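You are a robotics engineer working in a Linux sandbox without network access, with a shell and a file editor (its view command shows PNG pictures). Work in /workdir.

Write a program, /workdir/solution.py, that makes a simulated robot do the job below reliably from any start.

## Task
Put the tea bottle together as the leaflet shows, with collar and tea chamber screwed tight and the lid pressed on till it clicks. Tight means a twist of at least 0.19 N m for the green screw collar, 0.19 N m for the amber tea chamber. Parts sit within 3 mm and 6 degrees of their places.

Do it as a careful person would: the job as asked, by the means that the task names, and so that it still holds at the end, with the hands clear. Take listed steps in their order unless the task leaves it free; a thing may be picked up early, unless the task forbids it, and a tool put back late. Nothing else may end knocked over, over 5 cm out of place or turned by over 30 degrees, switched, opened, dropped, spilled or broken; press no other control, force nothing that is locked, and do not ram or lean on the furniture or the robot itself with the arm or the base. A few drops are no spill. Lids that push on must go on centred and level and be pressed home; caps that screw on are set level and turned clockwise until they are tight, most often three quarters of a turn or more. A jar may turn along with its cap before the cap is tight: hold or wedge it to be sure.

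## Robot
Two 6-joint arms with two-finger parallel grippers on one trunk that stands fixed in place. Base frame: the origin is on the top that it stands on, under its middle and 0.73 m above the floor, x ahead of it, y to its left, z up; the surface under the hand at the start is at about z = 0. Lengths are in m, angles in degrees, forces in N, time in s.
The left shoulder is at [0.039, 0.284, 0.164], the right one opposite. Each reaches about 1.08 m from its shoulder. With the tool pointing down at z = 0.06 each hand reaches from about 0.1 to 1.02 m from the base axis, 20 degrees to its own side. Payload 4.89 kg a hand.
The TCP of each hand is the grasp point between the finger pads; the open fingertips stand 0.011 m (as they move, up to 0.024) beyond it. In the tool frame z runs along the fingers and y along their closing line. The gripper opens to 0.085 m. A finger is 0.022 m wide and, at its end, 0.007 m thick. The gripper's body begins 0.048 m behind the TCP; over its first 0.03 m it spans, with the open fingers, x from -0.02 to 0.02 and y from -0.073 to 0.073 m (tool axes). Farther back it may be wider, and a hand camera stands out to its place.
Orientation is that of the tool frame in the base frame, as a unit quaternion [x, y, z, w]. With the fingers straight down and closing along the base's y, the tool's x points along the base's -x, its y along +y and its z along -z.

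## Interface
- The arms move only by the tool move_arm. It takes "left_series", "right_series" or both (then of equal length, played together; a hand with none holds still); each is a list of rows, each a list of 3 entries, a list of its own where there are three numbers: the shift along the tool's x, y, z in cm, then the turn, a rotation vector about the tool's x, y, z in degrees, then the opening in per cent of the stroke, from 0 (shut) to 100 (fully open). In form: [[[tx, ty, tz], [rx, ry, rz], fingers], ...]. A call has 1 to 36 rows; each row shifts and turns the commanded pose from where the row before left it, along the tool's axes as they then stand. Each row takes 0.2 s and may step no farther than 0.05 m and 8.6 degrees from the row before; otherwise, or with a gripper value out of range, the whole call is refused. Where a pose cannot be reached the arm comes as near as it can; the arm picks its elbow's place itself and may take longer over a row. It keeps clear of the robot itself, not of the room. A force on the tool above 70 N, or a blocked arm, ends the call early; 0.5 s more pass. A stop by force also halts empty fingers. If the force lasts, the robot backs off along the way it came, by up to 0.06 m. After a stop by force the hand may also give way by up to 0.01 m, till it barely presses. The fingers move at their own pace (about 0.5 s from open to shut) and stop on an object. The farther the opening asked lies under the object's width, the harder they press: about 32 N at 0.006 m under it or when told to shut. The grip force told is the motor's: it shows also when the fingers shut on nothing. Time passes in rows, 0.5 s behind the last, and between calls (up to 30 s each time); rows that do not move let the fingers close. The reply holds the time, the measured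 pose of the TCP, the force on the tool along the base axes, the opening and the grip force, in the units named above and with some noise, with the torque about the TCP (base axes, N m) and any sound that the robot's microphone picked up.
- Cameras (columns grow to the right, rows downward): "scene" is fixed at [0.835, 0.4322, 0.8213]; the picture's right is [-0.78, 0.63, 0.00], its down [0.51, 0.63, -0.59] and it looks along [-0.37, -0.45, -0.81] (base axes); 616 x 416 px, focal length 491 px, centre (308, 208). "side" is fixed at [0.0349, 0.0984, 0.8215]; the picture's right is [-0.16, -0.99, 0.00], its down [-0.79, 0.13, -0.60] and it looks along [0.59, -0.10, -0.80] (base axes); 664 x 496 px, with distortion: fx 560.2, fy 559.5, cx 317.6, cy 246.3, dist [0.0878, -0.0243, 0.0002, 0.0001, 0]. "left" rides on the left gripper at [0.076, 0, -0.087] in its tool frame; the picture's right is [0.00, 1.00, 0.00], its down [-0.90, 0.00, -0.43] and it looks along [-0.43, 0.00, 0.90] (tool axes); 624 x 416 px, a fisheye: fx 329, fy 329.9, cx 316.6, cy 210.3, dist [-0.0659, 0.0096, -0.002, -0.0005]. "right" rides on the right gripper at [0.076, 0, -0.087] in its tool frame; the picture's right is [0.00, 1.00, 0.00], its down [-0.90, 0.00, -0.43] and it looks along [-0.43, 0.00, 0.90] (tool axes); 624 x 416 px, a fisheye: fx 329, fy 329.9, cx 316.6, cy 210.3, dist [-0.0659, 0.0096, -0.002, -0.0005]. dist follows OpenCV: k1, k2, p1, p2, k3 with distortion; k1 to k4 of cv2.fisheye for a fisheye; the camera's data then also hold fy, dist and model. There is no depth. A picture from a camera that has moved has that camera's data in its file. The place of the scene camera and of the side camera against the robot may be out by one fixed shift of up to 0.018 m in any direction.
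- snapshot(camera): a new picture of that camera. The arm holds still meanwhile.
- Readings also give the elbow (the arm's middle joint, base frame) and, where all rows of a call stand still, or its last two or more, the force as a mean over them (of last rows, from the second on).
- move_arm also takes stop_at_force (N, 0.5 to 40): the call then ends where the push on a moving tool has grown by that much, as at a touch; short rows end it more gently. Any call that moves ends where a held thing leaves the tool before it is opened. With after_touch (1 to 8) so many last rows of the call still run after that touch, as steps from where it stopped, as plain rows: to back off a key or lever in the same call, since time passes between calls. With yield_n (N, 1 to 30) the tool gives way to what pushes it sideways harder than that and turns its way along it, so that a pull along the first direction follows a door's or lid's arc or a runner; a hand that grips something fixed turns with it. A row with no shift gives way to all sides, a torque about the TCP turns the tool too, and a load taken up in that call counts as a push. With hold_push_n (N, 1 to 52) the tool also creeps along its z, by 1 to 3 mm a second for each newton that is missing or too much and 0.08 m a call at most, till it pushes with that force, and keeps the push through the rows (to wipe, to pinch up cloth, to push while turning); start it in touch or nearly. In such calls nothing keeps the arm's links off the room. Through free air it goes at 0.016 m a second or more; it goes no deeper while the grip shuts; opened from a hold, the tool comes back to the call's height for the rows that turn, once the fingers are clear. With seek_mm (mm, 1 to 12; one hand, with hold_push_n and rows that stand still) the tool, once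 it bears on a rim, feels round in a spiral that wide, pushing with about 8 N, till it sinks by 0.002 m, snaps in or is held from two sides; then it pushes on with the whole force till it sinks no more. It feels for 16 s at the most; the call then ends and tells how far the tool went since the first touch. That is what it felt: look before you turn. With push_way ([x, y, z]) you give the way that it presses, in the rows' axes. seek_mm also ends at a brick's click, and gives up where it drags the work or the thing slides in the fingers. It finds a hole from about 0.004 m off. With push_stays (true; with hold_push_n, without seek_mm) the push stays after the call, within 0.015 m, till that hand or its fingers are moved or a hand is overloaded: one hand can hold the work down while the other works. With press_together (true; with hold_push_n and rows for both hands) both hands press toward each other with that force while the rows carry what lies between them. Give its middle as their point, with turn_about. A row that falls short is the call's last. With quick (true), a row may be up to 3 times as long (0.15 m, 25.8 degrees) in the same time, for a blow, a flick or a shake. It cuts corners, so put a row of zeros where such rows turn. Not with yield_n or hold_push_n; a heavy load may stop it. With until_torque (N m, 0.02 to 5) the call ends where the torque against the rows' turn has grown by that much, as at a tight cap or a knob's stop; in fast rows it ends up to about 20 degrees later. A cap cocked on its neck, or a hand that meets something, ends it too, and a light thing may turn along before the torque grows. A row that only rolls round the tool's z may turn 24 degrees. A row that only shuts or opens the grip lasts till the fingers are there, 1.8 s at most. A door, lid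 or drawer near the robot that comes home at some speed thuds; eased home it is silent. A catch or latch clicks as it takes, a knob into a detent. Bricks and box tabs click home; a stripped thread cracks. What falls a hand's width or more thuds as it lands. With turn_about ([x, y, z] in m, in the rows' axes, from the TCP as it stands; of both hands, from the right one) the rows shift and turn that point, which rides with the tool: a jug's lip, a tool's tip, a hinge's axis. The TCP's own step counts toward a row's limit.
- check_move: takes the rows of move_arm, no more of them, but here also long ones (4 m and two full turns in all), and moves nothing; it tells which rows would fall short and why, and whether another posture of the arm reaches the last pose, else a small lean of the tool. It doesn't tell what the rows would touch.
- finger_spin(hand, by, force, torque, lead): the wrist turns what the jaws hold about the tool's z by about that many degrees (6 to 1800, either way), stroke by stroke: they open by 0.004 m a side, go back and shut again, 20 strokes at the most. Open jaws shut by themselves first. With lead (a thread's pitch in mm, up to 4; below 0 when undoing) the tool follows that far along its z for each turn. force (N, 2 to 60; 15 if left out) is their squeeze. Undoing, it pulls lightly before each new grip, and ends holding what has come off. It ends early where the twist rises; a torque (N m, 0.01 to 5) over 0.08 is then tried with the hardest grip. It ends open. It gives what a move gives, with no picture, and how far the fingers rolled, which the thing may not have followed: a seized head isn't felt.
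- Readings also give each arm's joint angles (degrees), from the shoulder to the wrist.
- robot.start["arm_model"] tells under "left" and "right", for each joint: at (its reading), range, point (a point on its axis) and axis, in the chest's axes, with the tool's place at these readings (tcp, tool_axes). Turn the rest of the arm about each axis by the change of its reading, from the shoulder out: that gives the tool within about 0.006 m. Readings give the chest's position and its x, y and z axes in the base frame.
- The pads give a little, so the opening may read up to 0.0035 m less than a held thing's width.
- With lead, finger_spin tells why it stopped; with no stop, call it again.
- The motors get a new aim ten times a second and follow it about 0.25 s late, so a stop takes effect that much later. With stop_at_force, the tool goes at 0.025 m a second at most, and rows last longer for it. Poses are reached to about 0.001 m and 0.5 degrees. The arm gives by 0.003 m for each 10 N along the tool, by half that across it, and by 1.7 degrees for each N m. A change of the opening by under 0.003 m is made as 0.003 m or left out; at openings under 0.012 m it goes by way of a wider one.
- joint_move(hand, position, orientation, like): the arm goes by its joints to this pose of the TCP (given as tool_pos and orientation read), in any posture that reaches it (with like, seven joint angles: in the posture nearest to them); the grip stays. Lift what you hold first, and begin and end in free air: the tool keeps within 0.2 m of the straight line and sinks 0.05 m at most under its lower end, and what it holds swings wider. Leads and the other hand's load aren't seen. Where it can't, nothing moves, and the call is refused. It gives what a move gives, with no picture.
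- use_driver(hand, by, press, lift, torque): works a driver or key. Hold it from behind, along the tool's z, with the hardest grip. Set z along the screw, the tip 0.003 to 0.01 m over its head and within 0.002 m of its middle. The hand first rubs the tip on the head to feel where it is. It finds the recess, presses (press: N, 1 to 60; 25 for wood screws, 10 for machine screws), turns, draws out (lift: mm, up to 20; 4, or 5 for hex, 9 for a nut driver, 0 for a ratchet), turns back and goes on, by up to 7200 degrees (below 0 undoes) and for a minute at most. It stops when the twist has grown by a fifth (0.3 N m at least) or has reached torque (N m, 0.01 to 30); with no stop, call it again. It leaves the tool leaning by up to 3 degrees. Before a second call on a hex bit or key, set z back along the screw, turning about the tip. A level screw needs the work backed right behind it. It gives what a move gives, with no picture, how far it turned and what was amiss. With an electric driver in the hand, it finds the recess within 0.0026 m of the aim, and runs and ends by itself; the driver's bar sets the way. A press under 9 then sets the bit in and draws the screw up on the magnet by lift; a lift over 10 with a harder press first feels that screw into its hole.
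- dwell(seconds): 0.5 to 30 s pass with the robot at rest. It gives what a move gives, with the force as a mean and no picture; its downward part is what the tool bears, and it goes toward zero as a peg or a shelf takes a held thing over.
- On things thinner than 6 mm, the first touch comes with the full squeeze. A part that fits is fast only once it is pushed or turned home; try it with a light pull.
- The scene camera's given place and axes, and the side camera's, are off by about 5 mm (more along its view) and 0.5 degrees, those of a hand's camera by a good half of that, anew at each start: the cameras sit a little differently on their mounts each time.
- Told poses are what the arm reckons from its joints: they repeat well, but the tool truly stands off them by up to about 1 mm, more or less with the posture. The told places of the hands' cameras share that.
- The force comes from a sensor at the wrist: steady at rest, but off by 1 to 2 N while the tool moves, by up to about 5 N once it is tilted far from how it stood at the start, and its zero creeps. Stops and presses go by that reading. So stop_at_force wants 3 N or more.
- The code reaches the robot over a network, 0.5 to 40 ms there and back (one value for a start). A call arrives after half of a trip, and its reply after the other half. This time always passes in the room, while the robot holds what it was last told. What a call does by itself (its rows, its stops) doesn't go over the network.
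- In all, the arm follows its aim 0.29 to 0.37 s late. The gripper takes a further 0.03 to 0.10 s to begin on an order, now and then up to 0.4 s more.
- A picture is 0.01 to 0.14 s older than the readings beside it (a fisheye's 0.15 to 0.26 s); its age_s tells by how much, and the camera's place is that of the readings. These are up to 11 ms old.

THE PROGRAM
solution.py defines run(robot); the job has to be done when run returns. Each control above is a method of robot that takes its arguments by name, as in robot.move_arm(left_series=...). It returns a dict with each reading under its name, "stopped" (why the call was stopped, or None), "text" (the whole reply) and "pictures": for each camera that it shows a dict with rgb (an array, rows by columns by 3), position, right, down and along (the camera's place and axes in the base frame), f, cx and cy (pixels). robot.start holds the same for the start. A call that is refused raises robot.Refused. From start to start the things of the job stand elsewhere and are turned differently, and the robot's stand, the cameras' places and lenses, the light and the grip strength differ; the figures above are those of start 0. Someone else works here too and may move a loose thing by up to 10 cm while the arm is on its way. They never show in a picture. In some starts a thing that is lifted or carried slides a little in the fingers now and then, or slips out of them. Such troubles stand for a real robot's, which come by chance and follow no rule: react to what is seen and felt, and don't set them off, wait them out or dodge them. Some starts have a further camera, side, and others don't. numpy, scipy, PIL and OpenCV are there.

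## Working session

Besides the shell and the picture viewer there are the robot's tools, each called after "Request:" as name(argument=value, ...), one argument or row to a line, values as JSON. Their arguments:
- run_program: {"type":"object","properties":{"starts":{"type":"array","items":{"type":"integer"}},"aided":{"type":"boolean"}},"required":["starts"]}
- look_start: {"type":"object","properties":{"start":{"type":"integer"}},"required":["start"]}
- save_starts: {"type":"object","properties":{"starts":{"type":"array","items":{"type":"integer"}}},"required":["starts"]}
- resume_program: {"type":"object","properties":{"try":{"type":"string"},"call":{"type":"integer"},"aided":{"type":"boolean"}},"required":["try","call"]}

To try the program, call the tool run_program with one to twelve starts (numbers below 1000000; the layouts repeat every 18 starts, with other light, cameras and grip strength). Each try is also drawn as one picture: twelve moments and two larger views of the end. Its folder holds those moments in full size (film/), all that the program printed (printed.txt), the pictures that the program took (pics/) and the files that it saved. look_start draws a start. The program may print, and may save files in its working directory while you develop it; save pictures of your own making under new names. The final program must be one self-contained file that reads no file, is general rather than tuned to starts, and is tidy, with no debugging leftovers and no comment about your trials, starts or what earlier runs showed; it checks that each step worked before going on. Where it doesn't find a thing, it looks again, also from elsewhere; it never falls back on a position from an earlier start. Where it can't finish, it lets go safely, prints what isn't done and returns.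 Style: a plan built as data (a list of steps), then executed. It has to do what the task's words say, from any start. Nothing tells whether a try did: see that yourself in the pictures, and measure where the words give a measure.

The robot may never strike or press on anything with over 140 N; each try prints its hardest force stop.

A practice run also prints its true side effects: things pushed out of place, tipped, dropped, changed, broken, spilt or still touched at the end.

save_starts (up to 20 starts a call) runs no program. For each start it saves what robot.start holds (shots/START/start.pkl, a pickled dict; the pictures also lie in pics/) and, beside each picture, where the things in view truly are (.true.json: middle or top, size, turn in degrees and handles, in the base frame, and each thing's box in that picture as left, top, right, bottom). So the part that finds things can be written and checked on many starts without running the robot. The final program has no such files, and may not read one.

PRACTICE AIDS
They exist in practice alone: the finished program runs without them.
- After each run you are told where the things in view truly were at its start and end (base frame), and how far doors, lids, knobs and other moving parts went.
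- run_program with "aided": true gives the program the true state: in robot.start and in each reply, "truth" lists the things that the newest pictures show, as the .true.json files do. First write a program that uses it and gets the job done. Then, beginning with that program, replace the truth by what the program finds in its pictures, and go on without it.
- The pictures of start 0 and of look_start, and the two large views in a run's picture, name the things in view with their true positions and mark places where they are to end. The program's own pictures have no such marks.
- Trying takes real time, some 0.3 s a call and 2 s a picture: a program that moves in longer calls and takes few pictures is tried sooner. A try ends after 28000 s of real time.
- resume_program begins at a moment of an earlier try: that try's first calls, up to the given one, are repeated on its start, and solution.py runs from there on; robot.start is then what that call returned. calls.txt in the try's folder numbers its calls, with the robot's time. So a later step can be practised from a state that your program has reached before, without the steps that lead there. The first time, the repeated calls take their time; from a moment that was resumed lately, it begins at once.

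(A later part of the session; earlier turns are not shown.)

```bash
cd /workdir; sed -n 481,966p src/d_job.py
```

```text
                self.lost.add(part)
                continue
            self.poses[part] = seen
            if seen.score and np.linalg.norm(seen.middle - pose.middle) < 0.01 and np.linalg.norm(seen.axis - pose.axis) < 0.1:
                return self.take(part, self.grasp_at(part, grasp.heading, grasp.pitch))
        raise Trouble(f"no steady sight of the {part.name}")

    def take(self, part, grasp):
        """Take hold of a part."""
        hand, grip, pose = self.hand, grasp.grip, self.poses[part]
        self.tried.append(grasp)
        hand.opening = grip.clear
        top = pose.middle[2] + part.depth(-pose.axis)
        above = top + 0.005 + tip_length(grip.clear) + 0.011 * abs(np.sin(np.radians(grasp.pitch)))
        self.travel([*grasp.place[:2], above], grasp.heading, grasp.pitch)
        hand.settle(grasp.place[:2], 0.0005)
        if grip is FLAT_RING:
            hand.sink(grasp.place[2] - 0.003, 3.0)
            hand.rise(hand.pos[2] + 0.0007)
        elif hand.sink(grasp.place[2], 4.0) and hand.pos[2] > grasp.place[2] + 0.005:
            raise Trouble(f"the fingers met something on their way down to the {part.name}")
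        if grip is GRIPS[RING]:
            return self.coax_ring(grasp)
        hand.grip(grip.asked)
        if grip not in (FLAT_RING, TURNING[SLEEVE]) and not hand.holds(grip.width):
            raise Trouble(f"the fingers missed the {part.name}")
        held = hand.carried(pose)
        held.middle[1], held.axis[1] = -grip.aside, 0.0
        self.load = Load(part, grip, Pose(held.middle, held.axis / np.linalg.norm(held.axis)))

    def coax_ring(self, grasp):
        """Find the opening at which the soft ring is held but not squeezed against its post, and lift it off."""
        hand, grip, rest = self.hand, GRIPS[RING], self.poses[RING]
        opening, met = grip.asked, False
        for _ in range(24):
            hand.grip(opening)
            squeeze = hand.mean_squeeze()
            if squeeze > 1.3:
                opening, met = opening + 0.0005, True
            elif squeeze < 0.2 and not met:
                opening -= 0.0003
            else:
                expected = hand.carried(rest)
                hand.shift(0.008 * UP, 0.003)
                seen = match([hand.look()], RING, hand.seen_at(expected), ANYWAY, LEVEL, 12)
                if seen.score > SURE and seen.middle[2] > rest.middle[2] + 0.0055 and seen.tilt < rest.tilt + 4:
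                    self.load = Load(RING, grip, hand.carried(seen))
                    return
                hand.shift(-0.008 * UP, 0.003)
                opening -= 0.00025
            hand.grip(grip.clear)
            if opening < 0.039:
                break
            hand.settle(grasp.place[:2], 0.0005)
        raise Trouble("the ring doesn't come off its post")

    def stand_up(self, part):
        """Pass a toppled part to the other hand, or move a leaning or hemmed-in one to a free place."""
        pose, grip = self.poses[part], TURNING[part]
        passing = pose.tilt > 60 and part is not SLEEVE
        pads = pose.middle + pose.axis * (grip.tips - part.height / 2)
        floor = max(0.0, pose.middle[2] - part.depth(pose.axis))
        grasps = []
        for heading in (pose.lean, pose.lean + 180.0) if 6 < pose.tilt < 174 else range(0, 360, 15):
            lean = np.degrees(np.arctan2(pose.axis[:2] @ unit(heading), pose.axis[2]))
            for pitch in range(-50, 61, 5):
                axes = tool_axes(heading, pitch)
                tips = pads + 0.007 * axes[:, 2]
                tips -= axes[:, 2] * max(0.0, floor + 0.002 + 0.011 * abs(axes[2, 0]) - tips[2]) / -axes[2, 2]
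                costs = [cost for _, cost in releases(part, pitch + lean)]
                if passing:
                    costs = [0.0] * bool(abs(wrap(pitch + lean)) > 99)
                if costs and (tips - pads) @ axes[:, 2] > 0.0:
                    place = tips - axes[:, 2] * tip_length(grip.width)
                    grasps.append(Grasp(grip, place, heading, pitch, min(costs) + steepness(pitch)))
        self.lost.add(part)
        grasp = self.choose(part, grasps)
        for other, there in self.poses.items():
            if other not in (part, BODY, RING) and there.tilt < 25 < pose.tilt and clearance(other, there, grasp.points()) < 0:
                self.fetch(other)
                self.set_down()
                return self.search(other)
        self.take(part, grasp)
        self.hand.shift(0.05 * UP)
        if part is not SLEEVE:      # which is squashed out of shape
            self.measure_load(self.hand.look(), loose=True)
        if passing:
            self.hand_over()
        else:
            self.set_down()

    def hand_over(self):
        """Turn the load's top toward the other hand, in mid-air, and let that one take it."""
        giver, taker = self.hand, self.hands[self.hand is self.hands[0]]
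        part, grip, side = self.load.part, GRIPS[self.load.part], np.sign(self.load.upright)
        meeting = np.array([np.clip(np.mean(self.spots, 0)[0], 0.33, 0.44), 0.0, 0.45])
        toward = 180.0 + 110.0 * giver.sign         # askew, to keep both wrists out of line with their shoulders
        giver.rise(HIGH)
        giver.move(meeting, toward if side > 0 else toward - 180.0 * giver.sign)
        giver.move(meeting, pitch=self.load.upright - 75.0 * side)
        pose = self.measure_load(giver.look(), loose=True)
        bank = giver.sign * pose.tilt
        place = pose.middle + pose.axis * (grip.tips - part.height / 2 + tip_length(grip.width))
        ready = place + 0.08 * pose.axis
        try:
            taker.opening = grip.clear
            taker.move(ready + 0.12 * pose.axis - 0.04 * UP, toward - 90.0 * giver.sign, 0.0)
            taker.move(ready, bank=bank)
            taker.move(place + 0.04 * pose.axis, bank=bank)
            taker.feel(place - taker.pos, 6.0)
            taker.grip(grip.asked)
            if not taker.holds(grip.width):
                raise Trouble(f"the {taker.side} hand missed the {part.name}")
        except Trouble:
            taker.grip(grip.clear)
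            taker.move(ready, bank=bank)
            self.park(taker)
            raise
        giver.grip(self.load.grip.clear)
        self.hand, self.load = taker, Load(part, grip, taker.carried(pose))
        giver.shift(-0.08 * giver.rot[:, 2])
        self.park(giver)
        taker.move([*meeting[:2], HIGH + 0.03])
        self.measure_load(taker.look(), loose=True)

    def set_down(self):
        """Put the load down at a free place: upright if the hand can swing that far, else on its side."""
        hand, load = self.hand, self.load
        others = [pose for part, pose in self.poses.items() if part is not load.part]
        spots = [spot for spot in self.spots if all(np.linalg.norm(spot - other.xy) > 0.062 for other in others)]
        ways = []
        for spot, heading, (pitch, cost) in product(spots or [hand.pos[:2]], range(0, 360, 15),
                                                    releases(load.part, load.upright) or [(0.0, 0.0)]):
            axes = tool_axes(heading, pitch)
            place = np.append(spot, FLOORS[1] + load.part.depth(axes @ load.pose.axis)) - axes @ load.pose.middle
            ways.append(Grasp(load.grip, place, heading, pitch, cost + 0.02 * np.linalg.norm(spot - hand.pos[:2])))
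        way = self.choose(load.part, ways, [hand])
        self.travel(way.place + 0.02 * UP, way.heading, way.pitch, 0.06)
        hand.sink(way.place[2] - 0.008, 3.0)
        hand.grip(load.grip.clear)
        self.lose()
        hand.shift(0.05 * UP, 0.02)

    def measure_load(self, view, loose=False):
        """Put the load's pose in the fingers right from a view; gives it in the base frame."""
        hand, part = self.hand, self.load.part
        expected = hand.seen_at(self.load.pose)
        view.screens = []
        steady = match([view], part, expected)
        free = best(match([view], part, Pose(expected.middle - slid * UP, expected.axis), ANYWAY, [hand.rot[:, 1]], 8)
                    for slid in (0.0, 0.004, 0.008))
        pose = steady if steady.score > 0.85 * free.score and not loose else free
        if pose.score < 0.25:
            raise Trouble(f"the {part.name} doesn't show in the fingers")
        self.load.pose = hand.carried(pose)
        return pose

    # ------------------------------------------------------------ joining

    def line_up(self):
        """Bring the load exactly over the bottle; gives the TCP's offset from its foot."""
        hand, load, part, steady = self.hand, self.load, self.load.part, False
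        for number in range(6):
            heading = hand.neutral(self.axis)
            offset = -tool_axes(heading, load.upright) @ (load.pose.middle - load.pose.axis * part.height / 2)
            hang = max(offset[2], tip_length(hand.width))
            place = [*(self.axis + offset[:2] - 0.06 * unit(heading)), self.bottle.height + hang + 0.02]
            self.travel(place, heading, load.upright, hang - 0.005)
            view = hand.look()
            pose = self.measure_load(view)
            view.screens = [(part, pose)]
            error = self.spot_bottle([view], [self.bottle])
            if error is None:
                self.lost.add(BODY)
                raise Trouble("the bottle isn't where it was")
            if steady and error < 0.001 + 0.0003 * number and abs(load.upright - hand.pitch) < 2.5:
                break
            steady = error < 0.01
        else:
            raise Trouble(f"the {part.name} doesn't line up with the bottle")
        target = self.axis
        if part in RECEIVERS:
            receiver = RECEIVERS[part]
            view.screens.append(self.standing_bottle())
            target = match([view], receiver, standing(receiver, target, receiver.seat / 1000), widest=2).xy
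        offset = hand.pos - (pose.middle - pose.axis * part.height / 2)
        hand.move([*(target + offset[:2]), hand.pos[2]])
        hand.move([*(target + offset[:2]), self.bottle.height + max(offset[2], tip_length(hand.width)) + 0.005])
        hand.settle(target + offset[:2])
        return offset

    def lower(self, part, offset):
        """Let a part that is lined up down onto the bottle, and let go."""
        hand, rest = self.hand, part.seat / 1000 + PROUD.get(part, 0.0)
        tips = tip_length(hand.width)
        if part is SLEEVE:          # the inner finger has to stay over the body; the sleeve glides the rest
            blocked = hand.sink(BODY.height + tips + 0.003, 5.0)
        elif part is RING:
            spread = hand.width < 0.03
            blocked = hand.sink((self.bottle.height if spread else part.seat / 1000) + tips + 0.001, 3.0) and hand.pos[2] - offset[2] > rest + 0.005
        else:
            touched = hand.sink(rest + offset[2] - 0.005, 4.0, 0.011)
            blocked = not touched or hand.pos[2] - offset[2] > rest + (0.007 if part is DISC else 0.0047)
        if blocked:
            hand.shift(0.01 * UP)
            return False
        hand.grip(FLAT_RING.clear if part is RING and spread else GRIPS[part].clear)
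        self.lose()
        hand.shift(0.015 * UP)
        return True

    def put(self, part):
        """Fetch a part and set it in its place on the bottle."""
        if BODY in self.lost:
            self.search(BODY, [self.bottle])
        self.fetch(part)
        for _ in range(3):
            if self.lower(part, self.line_up()):
                return
        raise Trouble(f"the {part.name} doesn't go onto the bottle")

    def inspect(self, part, foot):
        """Look for a part on the bottle with its foot near a height; gives how far it is aside, over that and tilted."""
        whole = assembly([*self.fitted, replace(part, seat=1000 * foot)])
        views = self.face_bottle([whole, self.bottle], [-50.0, 50.0])
        for view in views:
            view.screens = [self.standing_bottle()]

        def fit(axis, over):
            middle = np.append(self.axis, foot + over) + axis * part.height / 2
            return match(views, part, Pose(middle, axis), ANYWAY, LEVEL, 8, coloured=part is RING)

        pose = best(fit(UP, over) for over in ((0.0,) if part is DISC else (0.0, 0.005, 0.01)))
        if pose.score < (0.4 if part is RING else 0.33) or pose.tilt > 10:
            tilts = (10, 25, 40, 55) if part is DISC else (10, 25)
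            pose = best([pose] + [fit(leaning(tilt, heading), over)
                                  for tilt, heading, over in product(tilts, range(0, 360, 40), (-0.004, 0.004, 0.012))])
        if pose.score < 0.3:
            self.placed.discard(part)
            self.lost.add(part)
            raise Trouble(f"the {part.name} isn't on the bottle")
        self.poses[part] = pose
        self.lost.discard(part)
        return np.linalg.norm(pose.xy - self.axis), pose.middle[2] - foot - part.height / 2, pose.tilt

    def in_place(self, part):
        """Whether a part sits on the bottle as it should before it is driven home."""
        if np.linalg.norm(self.poses[part].xy - self.axis) > 0.08:
            return False
        aside, over, tilt = self.inspect(part, part.seat / 1000 + PROUD.get(part, 0.0))
        if part is RING:
            good = aside < 0.012 and tilt < 35
        elif part is DISC:          # it tips easily in its seat, so it is laid in again a few times for a level rest
            good = aside < 0.003 and abs(over) < 0.0045 and tilt < (2.6 if len(self.tried) < 4 else 10.0)
        else:
            good = aside < 0.003 and abs(over) < 0.0045 and tilt < 6.0
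        if good:
            self.tried = []
            self.placed.add(part)
            if part not in PROUD:
                self.fit(part)
        return good

    def is_home(self, part):
        """Whether a part is down on its seat and was driven there."""
        aside, over, tilt = self.inspect(part, part.seat / 1000)
        if part is not RING and (aside > 0.003 or tilt > 4.5):
            self.placed.discard(part)
        elif over < 0.0045 and tilt < 7.0 and (part is RING or part in self.driven):
            self.fit(part)
        return part in self.fitted

    def fit(self, part):
        del self.poses[part]
        self.fitted.append(part)
        self.bottle = assembly(self.fitted)

    def lose(self):
        """Note that the load has left the fingers where the hand is."""
        self.poses[self.load.part] = standing(self.load.part, self.hand.seen_at(self.load.pose).xy, FLOORS[1])
        self.lost.add(self.load.part)
        self.load = None

    def let_go(self):
        """Get the hand empty and clear after a mishap."""
        hand = self.hand
        if self.load and not hand.dropped:
            return self.set_down()
        if self.load:
            self.lose()
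        if hand.squeeze > 5.0:
            hand.grip(hand.width + 0.012)
        hand.shift(0.04 * UP)

    def put_down_here(self):
        """The last resort for a load that can't be brought to a free place."""
        hand = self.hand
        if self.load and not hand.dropped:
            hand.sink(0.02, 4.0)
            hand.grip(self.load.grip.clear)
            self.lose()
        self.let_go()

    def regrip(self, part, foot, turn, tips, asked):
        """Take hold of a part on the bottle afresh, with the wrist wound back; gives the height of its foot."""
        hand, width = self.hand, GRIPS[part].width
        hand.opening = GRIPS[part].clear
        heading = hand.neutral(self.axis) + turn
        above = [*self.axis, foot + max(tips + 0.012, part.height - 0.02) + tip_length(width)]
        hand.move([*self.axis, max(hand.pos[2], above[2])])
        hand.roll(hand.heading - heading)
        hand.move(above, heading, 0.0)
        pose = match([hand.look()], part, standing(part, self.axis, foot), ANYWAY, widest=8)
        if pose.score < 0.25:
            raise Trouble(f"the {part.name} doesn't show on the bottle")
        self.poses[BODY] = standing(BODY, pose.xy, 0.0)
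        hand.settle(pose.xy, 0.0005)
        hand.sink(foot + tips + tip_length(width), 6.0)
        hand.grip(asked)
        return pose.middle[2] - part.height / 2

    def screw(self, part):
        """Run a part down its thread, then tighten it with the bottle pressed onto the table so that it can't turn along."""
        hand, grip, seat = self.hand, GRIPS[part], part.seat / 1000
        foot, torque = seat + PROUD[part], 0.12
        for _ in range(6):
            foot = self.regrip(part, foot, 155.0, grip.tips, grip.asked)
            begin = hand.pos[2]
            hand.roll(310.0, 12.0, hold_push_n=14.0, until_torque=torque)
            snug = "torque" in (hand.stopped or "")
            foot = max(seat, foot + hand.pos[2] - begin)
            self.poses[BODY] = standing(BODY, hand.pos[:2], 0.0)
            hand.grip(grip.clear)
            hand.shift(0.012 * UP)
            if snug and foot < seat + 0.0025:
                break
            torque += 0.03 * snug
        shoulder = part.tubes[0][3] / 1000 + (0.002 if part is COLLAR else 0.0)
        self.regrip(part, seat, 60.0, shoulder + 0.001, 0.03)
        hand.push(36.0, 10)
        hand.roll(70.0, 2.0, hold_push_n=36.0, until_torque=0.36)
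        if "torque" in (hand.stopped or ""):
            self.driven.add(part)
        hand.grip(grip.clear)
        hand.shift(0.02 * UP)

    def ease_down(self, part):
        """Push the ring down the basket's neck with the fingertips, from two sides; if it hangs askew, gather it first."""
        hand, pose, seat = self.hand, self.poses[part], part.seat / 1000
        above = self.bottle.height + 0.035
        askew = np.linalg.norm(pose.xy - self.axis) > 0.0015 or pose.tilt > 15
        for gather, turn in [(True, 45.0), (True, -45.0)] * bool(askew) + [(False, -45.0), (False, 45.0)]:
            hand.opening = 0.068 if gather else 0.0362
            hand.move([*self.axis, above], hand.neutral(self.axis) + turn)
            hand.settle(self.axis, 0.0005)
            if gather:
                hand.sink(seat + 0.002 + tip_length(0.042), 4.0)
                hand.grip(0.0425)
                hand.grip(0.055)
            else:
                hand.sink(seat + part.height + tip_length(hand.opening) - 0.007, 15.0)
            with suppress(Trouble):     # fingers wedged in the ring feel its going as a slip
                hand.rise(above)
            hand.rise(above)

    def knob_offset(self):
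        """How far the disc's knob stands off the bottle's axis, seen from straight above through the chamber."""
        hand = self.hand
        for turn in (0.0, 60.0, -60.0):
            hand.opening, heading = STROKE, hand.neutral(self.axis) + turn
            self.travel([*(self.axis - 0.07 * unit(heading)), self.bottle.height + 0.04], heading, hang=0.015)
            views = [hand.look()]
            rim = match(views, CHAMBER, standing(CHAMBER, self.axis, CHAMBER.seat / 1000), widest=8)
            knob = best(match(views, KNOB, standing(KNOB, rim.xy + 0.002 * unit(way), KNOB.seat / 1000))
                        for way in range(0, 360, 90))
            if rim.score > 0.28 and knob.score > 0.35:
                self.poses[BODY] = standing(BODY, rim.xy, 0.0)
                return knob.xy - rim.xy
            self.face_bottle([self.bottle], [turn])
        raise Trouble("the disc's knob doesn't show")

    def straighten(self, part):
        """The loose disc may have tipped in its seat: one slanted finger pushes its knob back and a little upward."""
        for allowed, rise in zip(np.linspace(0.001, 0.002, 10), cycle((0.002, 0.006))):
            offset = self.knob_offset()
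            if np.linalg.norm(offset) < allowed:
                return
            lean = np.degrees(np.arctan2(offset[1], offset[0]))
            hand = self.nearest_hand(self.axis - 0.15 * unit(lean))
            if hand is not self.hand:
                self.use(hand)
                continue
            neutral, outward = hand.neutral(self.axis), np.append(unit(lean), 0.0)
            side = 1 if abs(wrap(lean + 90.0 - neutral)) < 90 else -1
            heading, bank = neutral + wrap(lean + 90.0 * side - neutral), 20.0 * side
            pad, axes = np.array([0.0, side * STROKE / 2, tip_length(STROKE) - 0.0025]), tool_axes(heading, 0.0, bank)
            goal = np.append(self.axis, KNOB.seat / 1000 + KNOB.height) + (KNOB.radius - 0.001) * outward - axes @ pad
            beside = goal + 0.006 * outward - rise * UP
            above = beside - 0.05 * axes[:, 2]
            entry = above + (axes - tool_axes(heading)) @ pad + 0.01 * UP
            self.travel(entry, heading)
            hand.move(above, bank=bank)
            if not hand.feel(beside - hand.pos, 3.0):
                hand.feel(goal - hand.pos, 3.0)
                hand.feel(0.004 * outward, 3.0)
            hand.move(above, bank=bank, pace=0.015)
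            hand.move(entry)
        self.flaws.append(f"level the {part.name}")

    def press(self, part):
        """Press the lid in its middle until it clicks."""
        hand, top = self.hand, part.seat / 1000 + PROUD[part] + part.height
        hand.opening = 0.0
        hand.move([*self.axis, top + 0.045])
        hand.grip(0.0)
        hand.move([*self.axis, top + tip_length(0.0) + 0.006])
        hand.settle(self.axis, 0.0006)
        hand.sink(top + tip_length(0.0) - 0.004, 4.0, 0.01)
        for force in (20.0, 32.0, 42.0, 52.0):
            hand.push(force)
            if "snap" in hand.text or "click" in hand.text:
                self.driven.add(part)
                break
        hand.shift(0.03 * UP)


@dataclass(frozen=True)
class Step:
    title: str
    action: str             # the job's method that does it
    subject: object
    check: str = ""         # the job's method that looks whether it worked, unless the action sees that itself


PLAN = [
    Step("find the parts", "survey", PARTS),
    Step("calibrate the left camera", "calibrate", "left"),
    Step("calibrate the right camera", "calibrate", "right"),
    Step("slide the sleeve onto the body", "put", SLEEVE, "in_place"),
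    Step("hang the basket in the body", "put", BASKET, "in_place"),
    Step("lay the ring on the basket", "put", RING, "in_place"),
    Step("push the ring down", "ease_down", RING, "is_home"),
    Step("set the collar on the body", "put", COLLAR, "in_place"),
    Step("screw the collar tight", "screw", COLLAR, "is_home"),
    Step("lay the disc in the collar", "put", DISC, "in_place"),
    Step("set the chamber on the collar", "put", CHAMBER, "in_place"),
    Step("screw the chamber tight", "screw", CHAMBER, "is_home"),
    Step("see that the disc is still level", "straighten", DISC),
    Step("set the lid on the chamber", "put", LID, "in_place"),
    Step("press the lid home", "press", LID, "is_home"),
]
ATTEMPTS = 8


def attempt(job, step, method):
    """Call one of a step's methods; after a mishap the hand lets go and backs away."""
    try:
        return getattr(job, method)(step.subject) in (None, True)
    except Exception as trouble:
        print(f"{step.title}: {trouble}")
    for way_out in (job.let_go, job.let_go, job.put_down_here, job.let_go):
        with suppress(Exception):
            way_out()
            break
    return False


def perform(job, step):
    worked = attempt(job, step, step.action)
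    return attempt(job, step, step.check) if step.check else worked


def run(robot):
    job, index, attempts = Job(robot), 0, [0] * len(PLAN)
    while index < len(PLAN) and attempts[index] < ATTEMPTS:
        step = PLAN[index]
        attempts[index] += 1
        if perform(job, step):
            index += 1
        elif step.check == "is_home" and step.subject not in job.placed:
            index -= 1
    for hand in job.hands:
        with suppress(Trouble, robot.Refused):
            job.park(hand)
    left = job.flaws + [step.title for step in PLAN[index:]]
    print("not done: " + "; ".join(left) if left else "the bottle is put together")
```

```bash
cd /workdir; cat src/b_see.py
```

```text
# ---------------------------------------------------------------- the parts

@dataclass(frozen=True, eq=False)
class Part:
    """A solid of revolution. Sizes are in mm, heights from the part's own foot."""
    name: str
    tubes: tuple            # (inner radius, outer radius, from, to) of its opaque walls
    edges: tuple            # (radius, height) of the circles that show in a picture
    seat: float = 0.0       # height of its foot in the finished bottle
    colour: tuple = ()      # least and most redness and blueness
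    lying: float = 90.0     # tilt at which it comes to rest on its side
    glass: tuple = ()       # its clear walls

    @property
    def height(self):
        return max(tube[3] for tube in self.tubes + self.glass) / 1000

    @property
    def radius(self):
        return max(tube[1] for tube in self.tubes) / 1000

    def depth(self, axis):
        """How far it reaches below its middle when its top points along an axis."""
        rims = np.array([(outer, z) for _, outer, *ends in self.tubes + self.glass for z in ends]) / 1000
        return np.max(rims[:, 0] * np.hypot(*axis[:2]) - (rims[:, 1] - self.height / 2) * axis[2])


BODY = Part("body", ((0, 27.8, 0, 10.5),), ((27.8, 0), (27.8, 10.5), (24.5, 104.5), (20.9, 125), (16.6, 125)),
            colour=((-0.45, -0.15), (-0.05, 0.05)), glass=((22, 24.5, 10.5, 104.5), (16.6, 20.9, 112, 125)))
SLEEVE = Part("sleeve", ((25.4, 28, 0, 55.3),), ((28, 0), (25.4, 0), (28, 55.3), (25.4, 55.3)),
              10, ((-1.6, -0.12), (-0.6, 0.2)))
BASKET = Part("basket", ((0, 13, 0, 4), (15, 16.8, 6, 51.5), (15, 19.4, 51.5, 52), (19.4, 20.4, 51.8, 52), (15.4, 16.6, 52, 63.2)),
              ((13, 0), (16.8, 7), (20.4, 52), (15.4, 63.2)), 75, ((-0.32, -0.05), (-0.02, 0.17)), 85)
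RING = Part("ring", ((17.5, 20.9, 0, 3.4),), (), 127, ((0.12, -0.8), (0.65, 0.05)))
COLLAR = Part("collar", ((22, 25.5, 0, 28), (19.8, 20.9, 28, 42)),
              ((25.5, 0), (22, 0), (25.5, 28), (22.1, 30.1), (20.9, 42), (19.8, 42)),
              113, ((-0.55, -0.22), (-0.1, 0.05)))
DISC = Part("disc", ((0, 17.5, 1.5, 2), (17.5, 18.7, 1.8, 2), (0, 5.4, 2, 26.5), (0, 5.8, 26.5, 29.8)), ((18.7, 2), (5.8, 29.4)),
            141, ((-0.2, -0.05), (0.0, 0.14)), 114)
CHAMBER = Part("chamber", ((23, 26, 0, 51.6), (20.4, 22.6, 51.6, 59.8)),
               ((26, 0), (23, 0), (26, 51.6), (22.6, 51.6), (22.6, 59.8), (20.4, 59.8)),
               141, ((0.08, -0.55), (0.33, -0.18)))
LID = Part("lid", ((24.5, 26.9, 0, 13.5), (0, 25, 13.5, 15.9)),
           ((26.9, 0), (24.5, 0), (24.5, 13.3), (26.9, 13.5), (25, 15.9), (21.1, 15.9)),
           193, ((-0.6, -0.17), (-0.15, 0.07)))
KNOB = Part("knob", ((0, 5.8, 0, 3),), ((6.0, 2.9), (6.1, 2.2)), 167.4)     # the top of the disc's stem
STAND = Part("stand", ((0, 22, 0, 23),), ())                                # the post that the ring comes on
PARTS = (BODY, SLEEVE, BASKET, RING, COLLAR, DISC, CHAMBER, LID)


def assembly(parts):
    """The body with some parts in their seats, as one solid."""
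    return Part("bottle",
                tuple((inner, outer, low + part.seat, high + part.seat)
                      for part in parts for inner, outer, low, high in part.tubes),
                tuple((radius, height + part.seat) for part in parts for radius, height in part.edges),
                glass=BODY.glass)


@dataclass
class Pose:
    """Where a part's middle is and which way its top points, and how well a picture bears that out."""
    middle: np.ndarray
    axis: np.ndarray = field(default_factory=UP.copy)
    score: float = 0.0

    @property
    def xy(self):
        return self.middle[:2]

    @property
    def tilt(self):
        return np.degrees(np.arccos(np.clip(self.axis[2], -1, 1)))

    @property
    def lean(self):
        """The heading toward which its top leans."""
        return np.degrees(np.arctan2(self.axis[1], self.axis[0]))

    def frame(self):
        side = np.cross(self.axis, [1.0, 0, 0] if abs(self.axis[0]) < 0.8 else [0, 1.0, 0])
        side /= np.linalg.norm(side)
        return np.column_stack([side, np.cross(self.axis, side), self.axis])


def leaning(tilt, heading):
    return np.append(np.sin(np.radians(tilt)) * unit(heading), np.cos(np.radians(tilt)))


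def standing(part, xy, foot):
    return Pose(np.append(xy, foot + part.height / 2))


def hidden_by(part, pose, points, eye):
    """Which points have one of a part's walls between them and the eye."""
    frame, foot = pose.frame(), pose.middle - pose.axis * part.height / 2
    points = (points - foot) @ frame * 1000
    rays = (eye - foot) @ frame * 1000 - points
    rays /= np.linalg.norm(rays, axis=1, keepdims=True)
    hidden = np.zeros(len(points), bool)
    rise = np.where(abs(rays[:, 2]) < 1e-6, 1e-6, rays[:, 2])
    nearest = -(points[:, :2] * rays[:, :2]).sum(1) / np.maximum((rays[:, :2] ** 2).sum(1), 1e-9)
    for inner, outer, low, high in part.tubes:
        ends = (np.array([[low + 0.1], [high - 0.1]]) - points[:, 2]) / rise
        enter, leave = np.maximum(ends.min(0), 0.0), ends.max(0)
        radii = [np.hypot(*(points[:, :2] + rays[:, :2] * t[:, None]).T)
                 for t in (enter, leave, np.clip(nearest, enter, leave))]
        hidden |= (leave > enter) & (radii[2] < outer - 0.1) & (np.maximum(radii[0], radii[1]) > inner + 0.1)
    return hidden


def clearance(part, pose, points):
    """How near some points come to a part on their way down from above."""
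    gap = np.inf
    for _, outer, low, high in np.array(part.tubes + part.glass) / 1000:
        spokes = np.maximum(points - pose.middle - pose.axis * (low + high - part.height) / 2, [-np.inf, -np.inf, 0.0])
        along = spokes @ pose.axis
        across = np.sqrt(abs((spokes ** 2).sum(1) - along ** 2))
        gap = min(gap, np.maximum(across - outer, abs(along) - (high - low) / 2).min())
    return gap


def outline(part, pose, eye, spacing=3.0):
    """Points and tangents (base frame) along the edges of a part that can be seen from the eye."""
    frame = pose.frame()
    foot = pose.middle - pose.axis * part.height / 2
    near = frame.T @ (eye - foot) * 1000
    points, tangents = [], []

    def circle(radius, height):
        angle = np.linspace(0, 2 * np.pi, int(2 * np.pi * radius / spacing), endpoint=False)
        cos, sin = np.cos(angle), np.sin(angle)
        return np.column_stack([radius * cos, radius * sin, 0 * cos + height]), np.column_stack([-sin, cos, 0 * cos])

    if part is RING:
        inner, outer, _, thickness = part.tubes[0]
        core, along = circle((inner + outer) / 2, thickness / 2)
        across = np.cross(along, near - core)
        across *= thickness / 2 / np.linalg.norm(across, axis=1, keepdims=True)
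        return foot + np.vstack([core + across, core - across]) @ frame.T / 1000, np.vstack([along, along]) @ frame.T
    for radius, height in part.edges:
        spots, along = circle(radius, height)
        points.append(spots)
        tangents.append(along)
    away = np.hypot(*near[:2])
    for _, radius, low, high in part.tubes + part.glass:
        if away > radius and high - low > 5:
            heights = np.arange(low + spacing / 2, high, spacing)
            for angle in np.arctan2(near[1], near[0]) + np.array([1, -1]) * np.arccos(radius / away):
                points.append([[radius * np.cos(angle), radius * np.sin(angle), z] for z in heights])
                tangents.append(np.tile(UP, (len(heights), 1)))
    points, tangents = foot + np.vstack(points) @ frame.T / 1000, np.vstack(tangents) @ frame.T
    seen = ~hidden_by(part, pose, points, eye)
    return points[seen], tangents[seen]


# ---------------------------------------------------------------- seeing

class View:
    """A picture from a hand camera, with the hand's state at that moment."""

    def __init__(self, picture, tool_pos, tool_rot, width, mount):
        self.picture, self.tool_pos, self.tool_rot, self.width = picture, tool_pos, tool_rot, width
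        self.image = np.sqrt(cv2.GaussianBlur(picture["rgb"].astype(np.float32), (0, 0), 0.6) / 255 + 0.02)
        self.screens = []           # (part, pose) of what stands in the way
        self.open = np.ones(self.image.shape[:2], np.float32)       # 0 where edges are known to be another part's
        self.remount(mount)
        across, down = (cv2.Sobel(self.image, cv2.CV_32F, *order, scale=1 / 8) for order in ((1, 0), (0, 1)))
        xx, yy, xy = (across ** 2).sum(2), (down ** 2).sum(2), (across * down).sum(2)
        slope = np.sqrt(xx + yy) + 1e-6
        self.grain = np.dstack([xx - yy, 2 * xy]) / (slope * (slope + 0.03))[..., None]

    def remount(self, mount):
        """Correct the camera's told place by a shift and a turn in its own axes."""
        axes = np.column_stack([self.picture[name] for name in ("right", "down", "along")])
        self.eye = np.array(self.picture["position"]) + axes @ mount[:3]
        self.axes = axes @ Rotation.from_rotvec(mount[3:]).as_matrix()

    def project(self, points):
        picture = self.picture
        x, y, z = ((points - self.eye) @ self.axes).T
        radial = np.maximum(np.hypot(x, y), 1e-9)
        angle = np.minimum(np.arctan2(radial, z), 1.4)
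        scale = angle * np.polyval([*picture["dist"][::-1], 1.0], angle ** 2) / radial
        return np.column_stack([picture["f"] * scale * x + picture["cx"], picture["fy"] * scale * y + picture["cy"]])

    def frames(self, points):
        """Which points lie within the picture."""
        pixels = self.project(points)
        rows, columns = self.image.shape[:2]
        inside = (pixels > 3).all(1) & (pixels < [columns - 4, rows - 4]).all(1)
        return inside & (np.hypot(*(pixels - [self.picture["cx"], self.picture["cy"]]).T) < 0.95 * self.picture["f"])

    def shows(self, points):
        """Which points lie within the picture and not behind the gripper."""
        shown = self.frames(points)
        eye = (self.eye - self.tool_pos) @ self.tool_rot
        rays = (points - self.tool_pos) @ self.tool_rot - eye
        tip, half = tip_length(self.width), self.width / 2
        for face in (0.012, 0.0, -0.012):
            reach = (face - eye[0]) / np.minimum(rays[:, 0], -1e-6)
            _, y, z = (eye + rays * reach[:, None]).T
            outer = np.minimum(half + 0.011 + 0.6 * np.maximum(tip - 0.015 - z, 0), 0.078)
            inner = half - 0.0012 - np.maximum(tip - 0.04 - z, 0)
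            shown &= ~((reach < 1) & (z < tip + 0.0015) & (((abs(y) > inner) & (abs(y) < outer)) | (z < -0.045)))
        return shown

    def trace(self, part, pose, spacing=3.0):
        """The part's visible edges: points, their pixels, the pixels' normals, and the share not hidden."""
        points, tangents = outline(part, pose, self.eye, spacing)
        shown = self.shows(points)
        for screen in self.screens:
            shown &= ~hidden_by(*screen, points, self.eye)
        points, tangents = points[shown], tangents[shown]
        pixels = self.project(points)
        along = self.project(points + 0.0005 * tangents) - pixels
        normals = along[:, ::-1] * [1, -1] / np.maximum(np.linalg.norm(along, axis=1, keepdims=True), 1e-9)
        return points, pixels, normals, shown.mean()

    def blank(self, part, pose):
        """Pass over the edges within a part's outline from now on."""
        hull = cv2.convexHull(self.project(outline(part, pose, self.eye)[0]).round().astype(np.int32))
        cv2.fillConvexPoly(self.open, hull, 0.0)
        cv2.polylines(self.open, [hull], True, 0.0, 4)
        self.grain *= self.open[..., None]

    def sample(self, pixels):
        return cv2.remap(self.image, np.float32(pixels), None, cv2.INTER_CUBIC, borderMode=cv2.BORDER_REPLICATE)

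    def nearest_edges(self, pixels, normals, reach):
        """For each pixel, how far along its normal the picture's edge lies, and how strong that is (0 to 1)."""
        offsets = np.arange(-reach - 1.0, reach + 1.01, 0.5)
        colours = self.sample(pixels[:, None] + normals[:, None] * offsets[:, None])
        slope = np.linalg.norm(colours[:, 2:] - colours[:, :-2], axis=2)
        before, here, after = slope[:, :-2], slope[:, 1:-1], slope[:, 2:]
        offsets = offsets[2:-2]
        merit = ((here >= before) & (here > after)) * here / (here + 0.03) * np.exp(-0.5 * (offsets / reach) ** 2)
        best = np.arange(len(pixels)), merit.argmax(1)
        before, here, after = before[best], here[best], after[best]
        between = 0.25 * (after - before) / np.maximum(2 * here - before - after, 1e-6)
        gaps = offsets[best[1]] + np.clip(between, -0.25, 0.25)
        unclaimed = cv2.remap(self.open, np.float32(pixels + normals * gaps[:, None])[None], None, cv2.INTER_NEAREST)[0]
        return gaps, unclaimed * (merit[best] > 0) * here / (here + 0.03)

    def misfit(self, part, pose, reach, motions):
        """Rows along a part's edges: how far the picture's edge lies off, its strength, and what each motion does."""
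        points, pixels, normals, _ = self.trace(part, pose, 2.0)
        if len(points) < 20:
            return np.zeros((0, 2 + len(motions(points))))
        slopes = [((self.project(points + 1e-4 * motion) - pixels) * normals).sum(1) / 1e-4 for motion in motions(points)]
        return np.column_stack([*self.nearest_edges(pixels, normals, reach), *slopes])

    def pixels_per_metre(self, place):
        return self.picture["f"] / np.linalg.norm(place - self.eye)

    def support(self, grain, pixels, normals):
        """How well the picture's edges run along the model's, for each row of pixels."""
        found = cv2.remap(grain, np.asarray(pixels, np.float32), None, cv2.INTER_LINEAR)
        wanted = np.column_stack([normals[:, 0] ** 2 - normals[:, 1] ** 2, 2 * normals[:, 0] * normals[:, 1]])
        return found.reshape(len(found), -1) @ np.float32(wanted).ravel() / len(normals)

    def tint(self, pixels):
        """The median redness and blueness at some pixels."""
        red, green, blue = np.median(2 * np.log(np.maximum(self.sample(pixels[None])[0], 0.1)), 0)
        return np.array([red - green, blue - green])

    def likeness(self, part, pose):
        """How well the colour just inside a part's outline suits it, from 0 to 1."""
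        pixels = self.trace(part, pose)[1]
        if not part.colour or len(pixels) < 12:
            return 1.0
        hull = cv2.convexHull(pixels.astype(np.float32))[:, 0]
        inward = pixels.mean(0) - hull
        inward *= 0.0017 * self.pixels_per_metre(pose.middle) / np.linalg.norm(inward, axis=1, keepdims=True)
        colour = self.tint(hull + inward)
        excess = (colour - np.clip(colour, *part.colour)) / ([0.08, 0.08] if pose.tilt < 25 else [0.15, 0.2])
        likeness = np.exp(-excess @ excess)
        facing = pose.axis @ (self.eye - pose.middle) / np.linalg.norm(self.eye - pose.middle)
        if part is LID and abs(facing) > 0.7:       # its top is steel, its inside green
            steel = self.tint(hull + 8 * inward)[0] > colour[0] + 0.08
            likeness *= 1.0 if steel == (facing > 0) else 0.7
        return likeness

    def rating(self, part, pose):
        """How sure it is, by its edges, that a part shows at a pose."""
        _, pixels, normals, share = self.trace(part, pose, 2.5)
        if len(pixels) < 15:
            return 0.0
        gaps, strength = self.nearest_edges(pixels, normals, 1.5)
        closeness = np.mean(strength * np.exp(-0.5 * (gaps / 0.7) ** 2))
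        return (self.support(self.grain, pixels[None], normals)[0] + closeness) / 2 * share ** 0.25


def candidates(views, part, rests, centre, reach, count):
    """The poses with the best edge support in all views on a grid round a centre; rests are (height of middle, axis)."""
    scale = max(view.pixels_per_metre(np.append(centre, rests[0][0])) for view in views)
    step = np.clip((2.4 if len(views) > 1 else 1.6) / scale, 0.0015, 0.003)
    cell = 20 * step
    fine = np.arange(-9.5, 10) * step
    shifts = np.stack(np.meshgrid(fine, fine), -1).reshape(-1, 2).astype(np.float32)
    grains = [cv2.GaussianBlur(view.grain, (0, 0), 0.5 * step * scale) for view in views]
    coarse = cell * np.arange(-round(reach / cell), round(reach / cell) + 1)
    cells = centre + np.stack(np.meshgrid(coarse, coarse), -1).reshape(-1, 2)
    found = []
    for xy, (height, axis) in product(cells[np.linalg.norm(cells - centre, axis=1) < reach + cell / 2], rests):
        middle, supports = np.append(xy, height), []
        for view, grain in zip(views, grains):
            if not view.frames(middle[None])[0] or np.linalg.norm(middle - view.eye) > 0.6:
                continue
            points, pixels, normals, share = view.trace(part, Pose(middle, axis), 6.0)
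            if share >= 0.4:
                slopes = np.float32([(view.project(points + 0.001 * way) - pixels).ravel() / 0.001 for way in LEVEL])
                shifted = (np.float32(pixels).ravel() + shifts @ slopes).reshape(len(shifts), -1, 2)
                supports.append(view.support(grain, shifted, normals) * share ** 0.5)
        if len(supports) >= min(2, len(views)):
            support = np.sum(supports, 0) / (len(supports) + 0.5)
            found.append(Pose(middle + np.append(shifts[support.argmax()], 0), axis, support.max()))
    return sorted(found, key=lambda pose: -pose.score)[:count]


def robust_step(rows, reach, stiffness, offset=0.0):
    """The amounts of the motions that close the gaps best, with stray edges counting little."""
    gaps, strength, slopes = rows[:, 0], rows[:, 1], rows[:, 2:]
    step = np.zeros(slopes.shape[1])
    for _ in range(4):
        weighted = slopes.T * strength ** 2 / (1 + ((gaps - slopes @ step) / (0.3 * reach)) ** 2)
        step = np.linalg.solve(weighted @ slopes + np.eye(len(step)) * stiffness, weighted @ gaps - stiffness * offset)
    return step


def match(views, part, pose, shifts=LEVEL, turns=(), widest=5, coloured=False):
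    """Move a pose along some directions and about some axes till its edges meet those in the views, and rate it."""
    pose = Pose(pose.middle.copy(), pose.axis.copy())
    shifts, turns = np.reshape(shifts, (-1, 3)), np.reshape(turns, (-1, 3)) / part.radius

    def motions(points):
        return [*shifts, *(np.cross(turn, points - pose.middle) for turn in turns)]

    for reach in REACHES[REACHES <= widest]:
        step = robust_step(np.vstack([view.misfit(part, pose, reach, motions) for view in views]), reach, 1e4)
        pose.middle += step[:len(shifts)] @ shifts
        pose.axis = Rotation.from_rotvec(step[len(shifts):] @ turns).apply(pose.axis)
    pose.score = np.mean([view.rating(part, pose) * (view.likeness(part, pose) if coloured else 1.0) for view in views])
    return pose


def best(poses):
    return max(poses, key=lambda pose: pose.score, default=Pose(np.zeros(3)))


def calibrate(sightings, poses, mount):
    """The camera's error on its mount, from standing parts seen from several sides; poses are put right too."""
    parts = list(poses)
    stiffness = np.array([0.003 ** -2] * 3 + [0.006 ** -2] * 3 + [1e3] * 2 * len(parts))
    for reach in (5, 5, 4, 4, 3, 3, 2, 2, 2, 1.5, 1.5, 1.5):
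        rows = []
        for view, part in sightings:
            view.remount(mount)
            rows.append(view.misfit(part, poses[part], reach, lambda points: [
                *-view.axes.T, *(np.cross(points - view.eye, axis) for axis in view.axes.T),
                *(way * (other is part) for other in parts for way in LEVEL)]))
        step = robust_step(np.vstack(rows), reach, stiffness, np.append(mount, np.zeros(2 * len(parts))))
        mount = mount + step[:6]
        for part, shift in zip(parts, step[6:].reshape(-1, 2)):
            poses[part].middle[:2] += shift
    for view, _ in sightings:
        view.remount(mount)
    return mount
```

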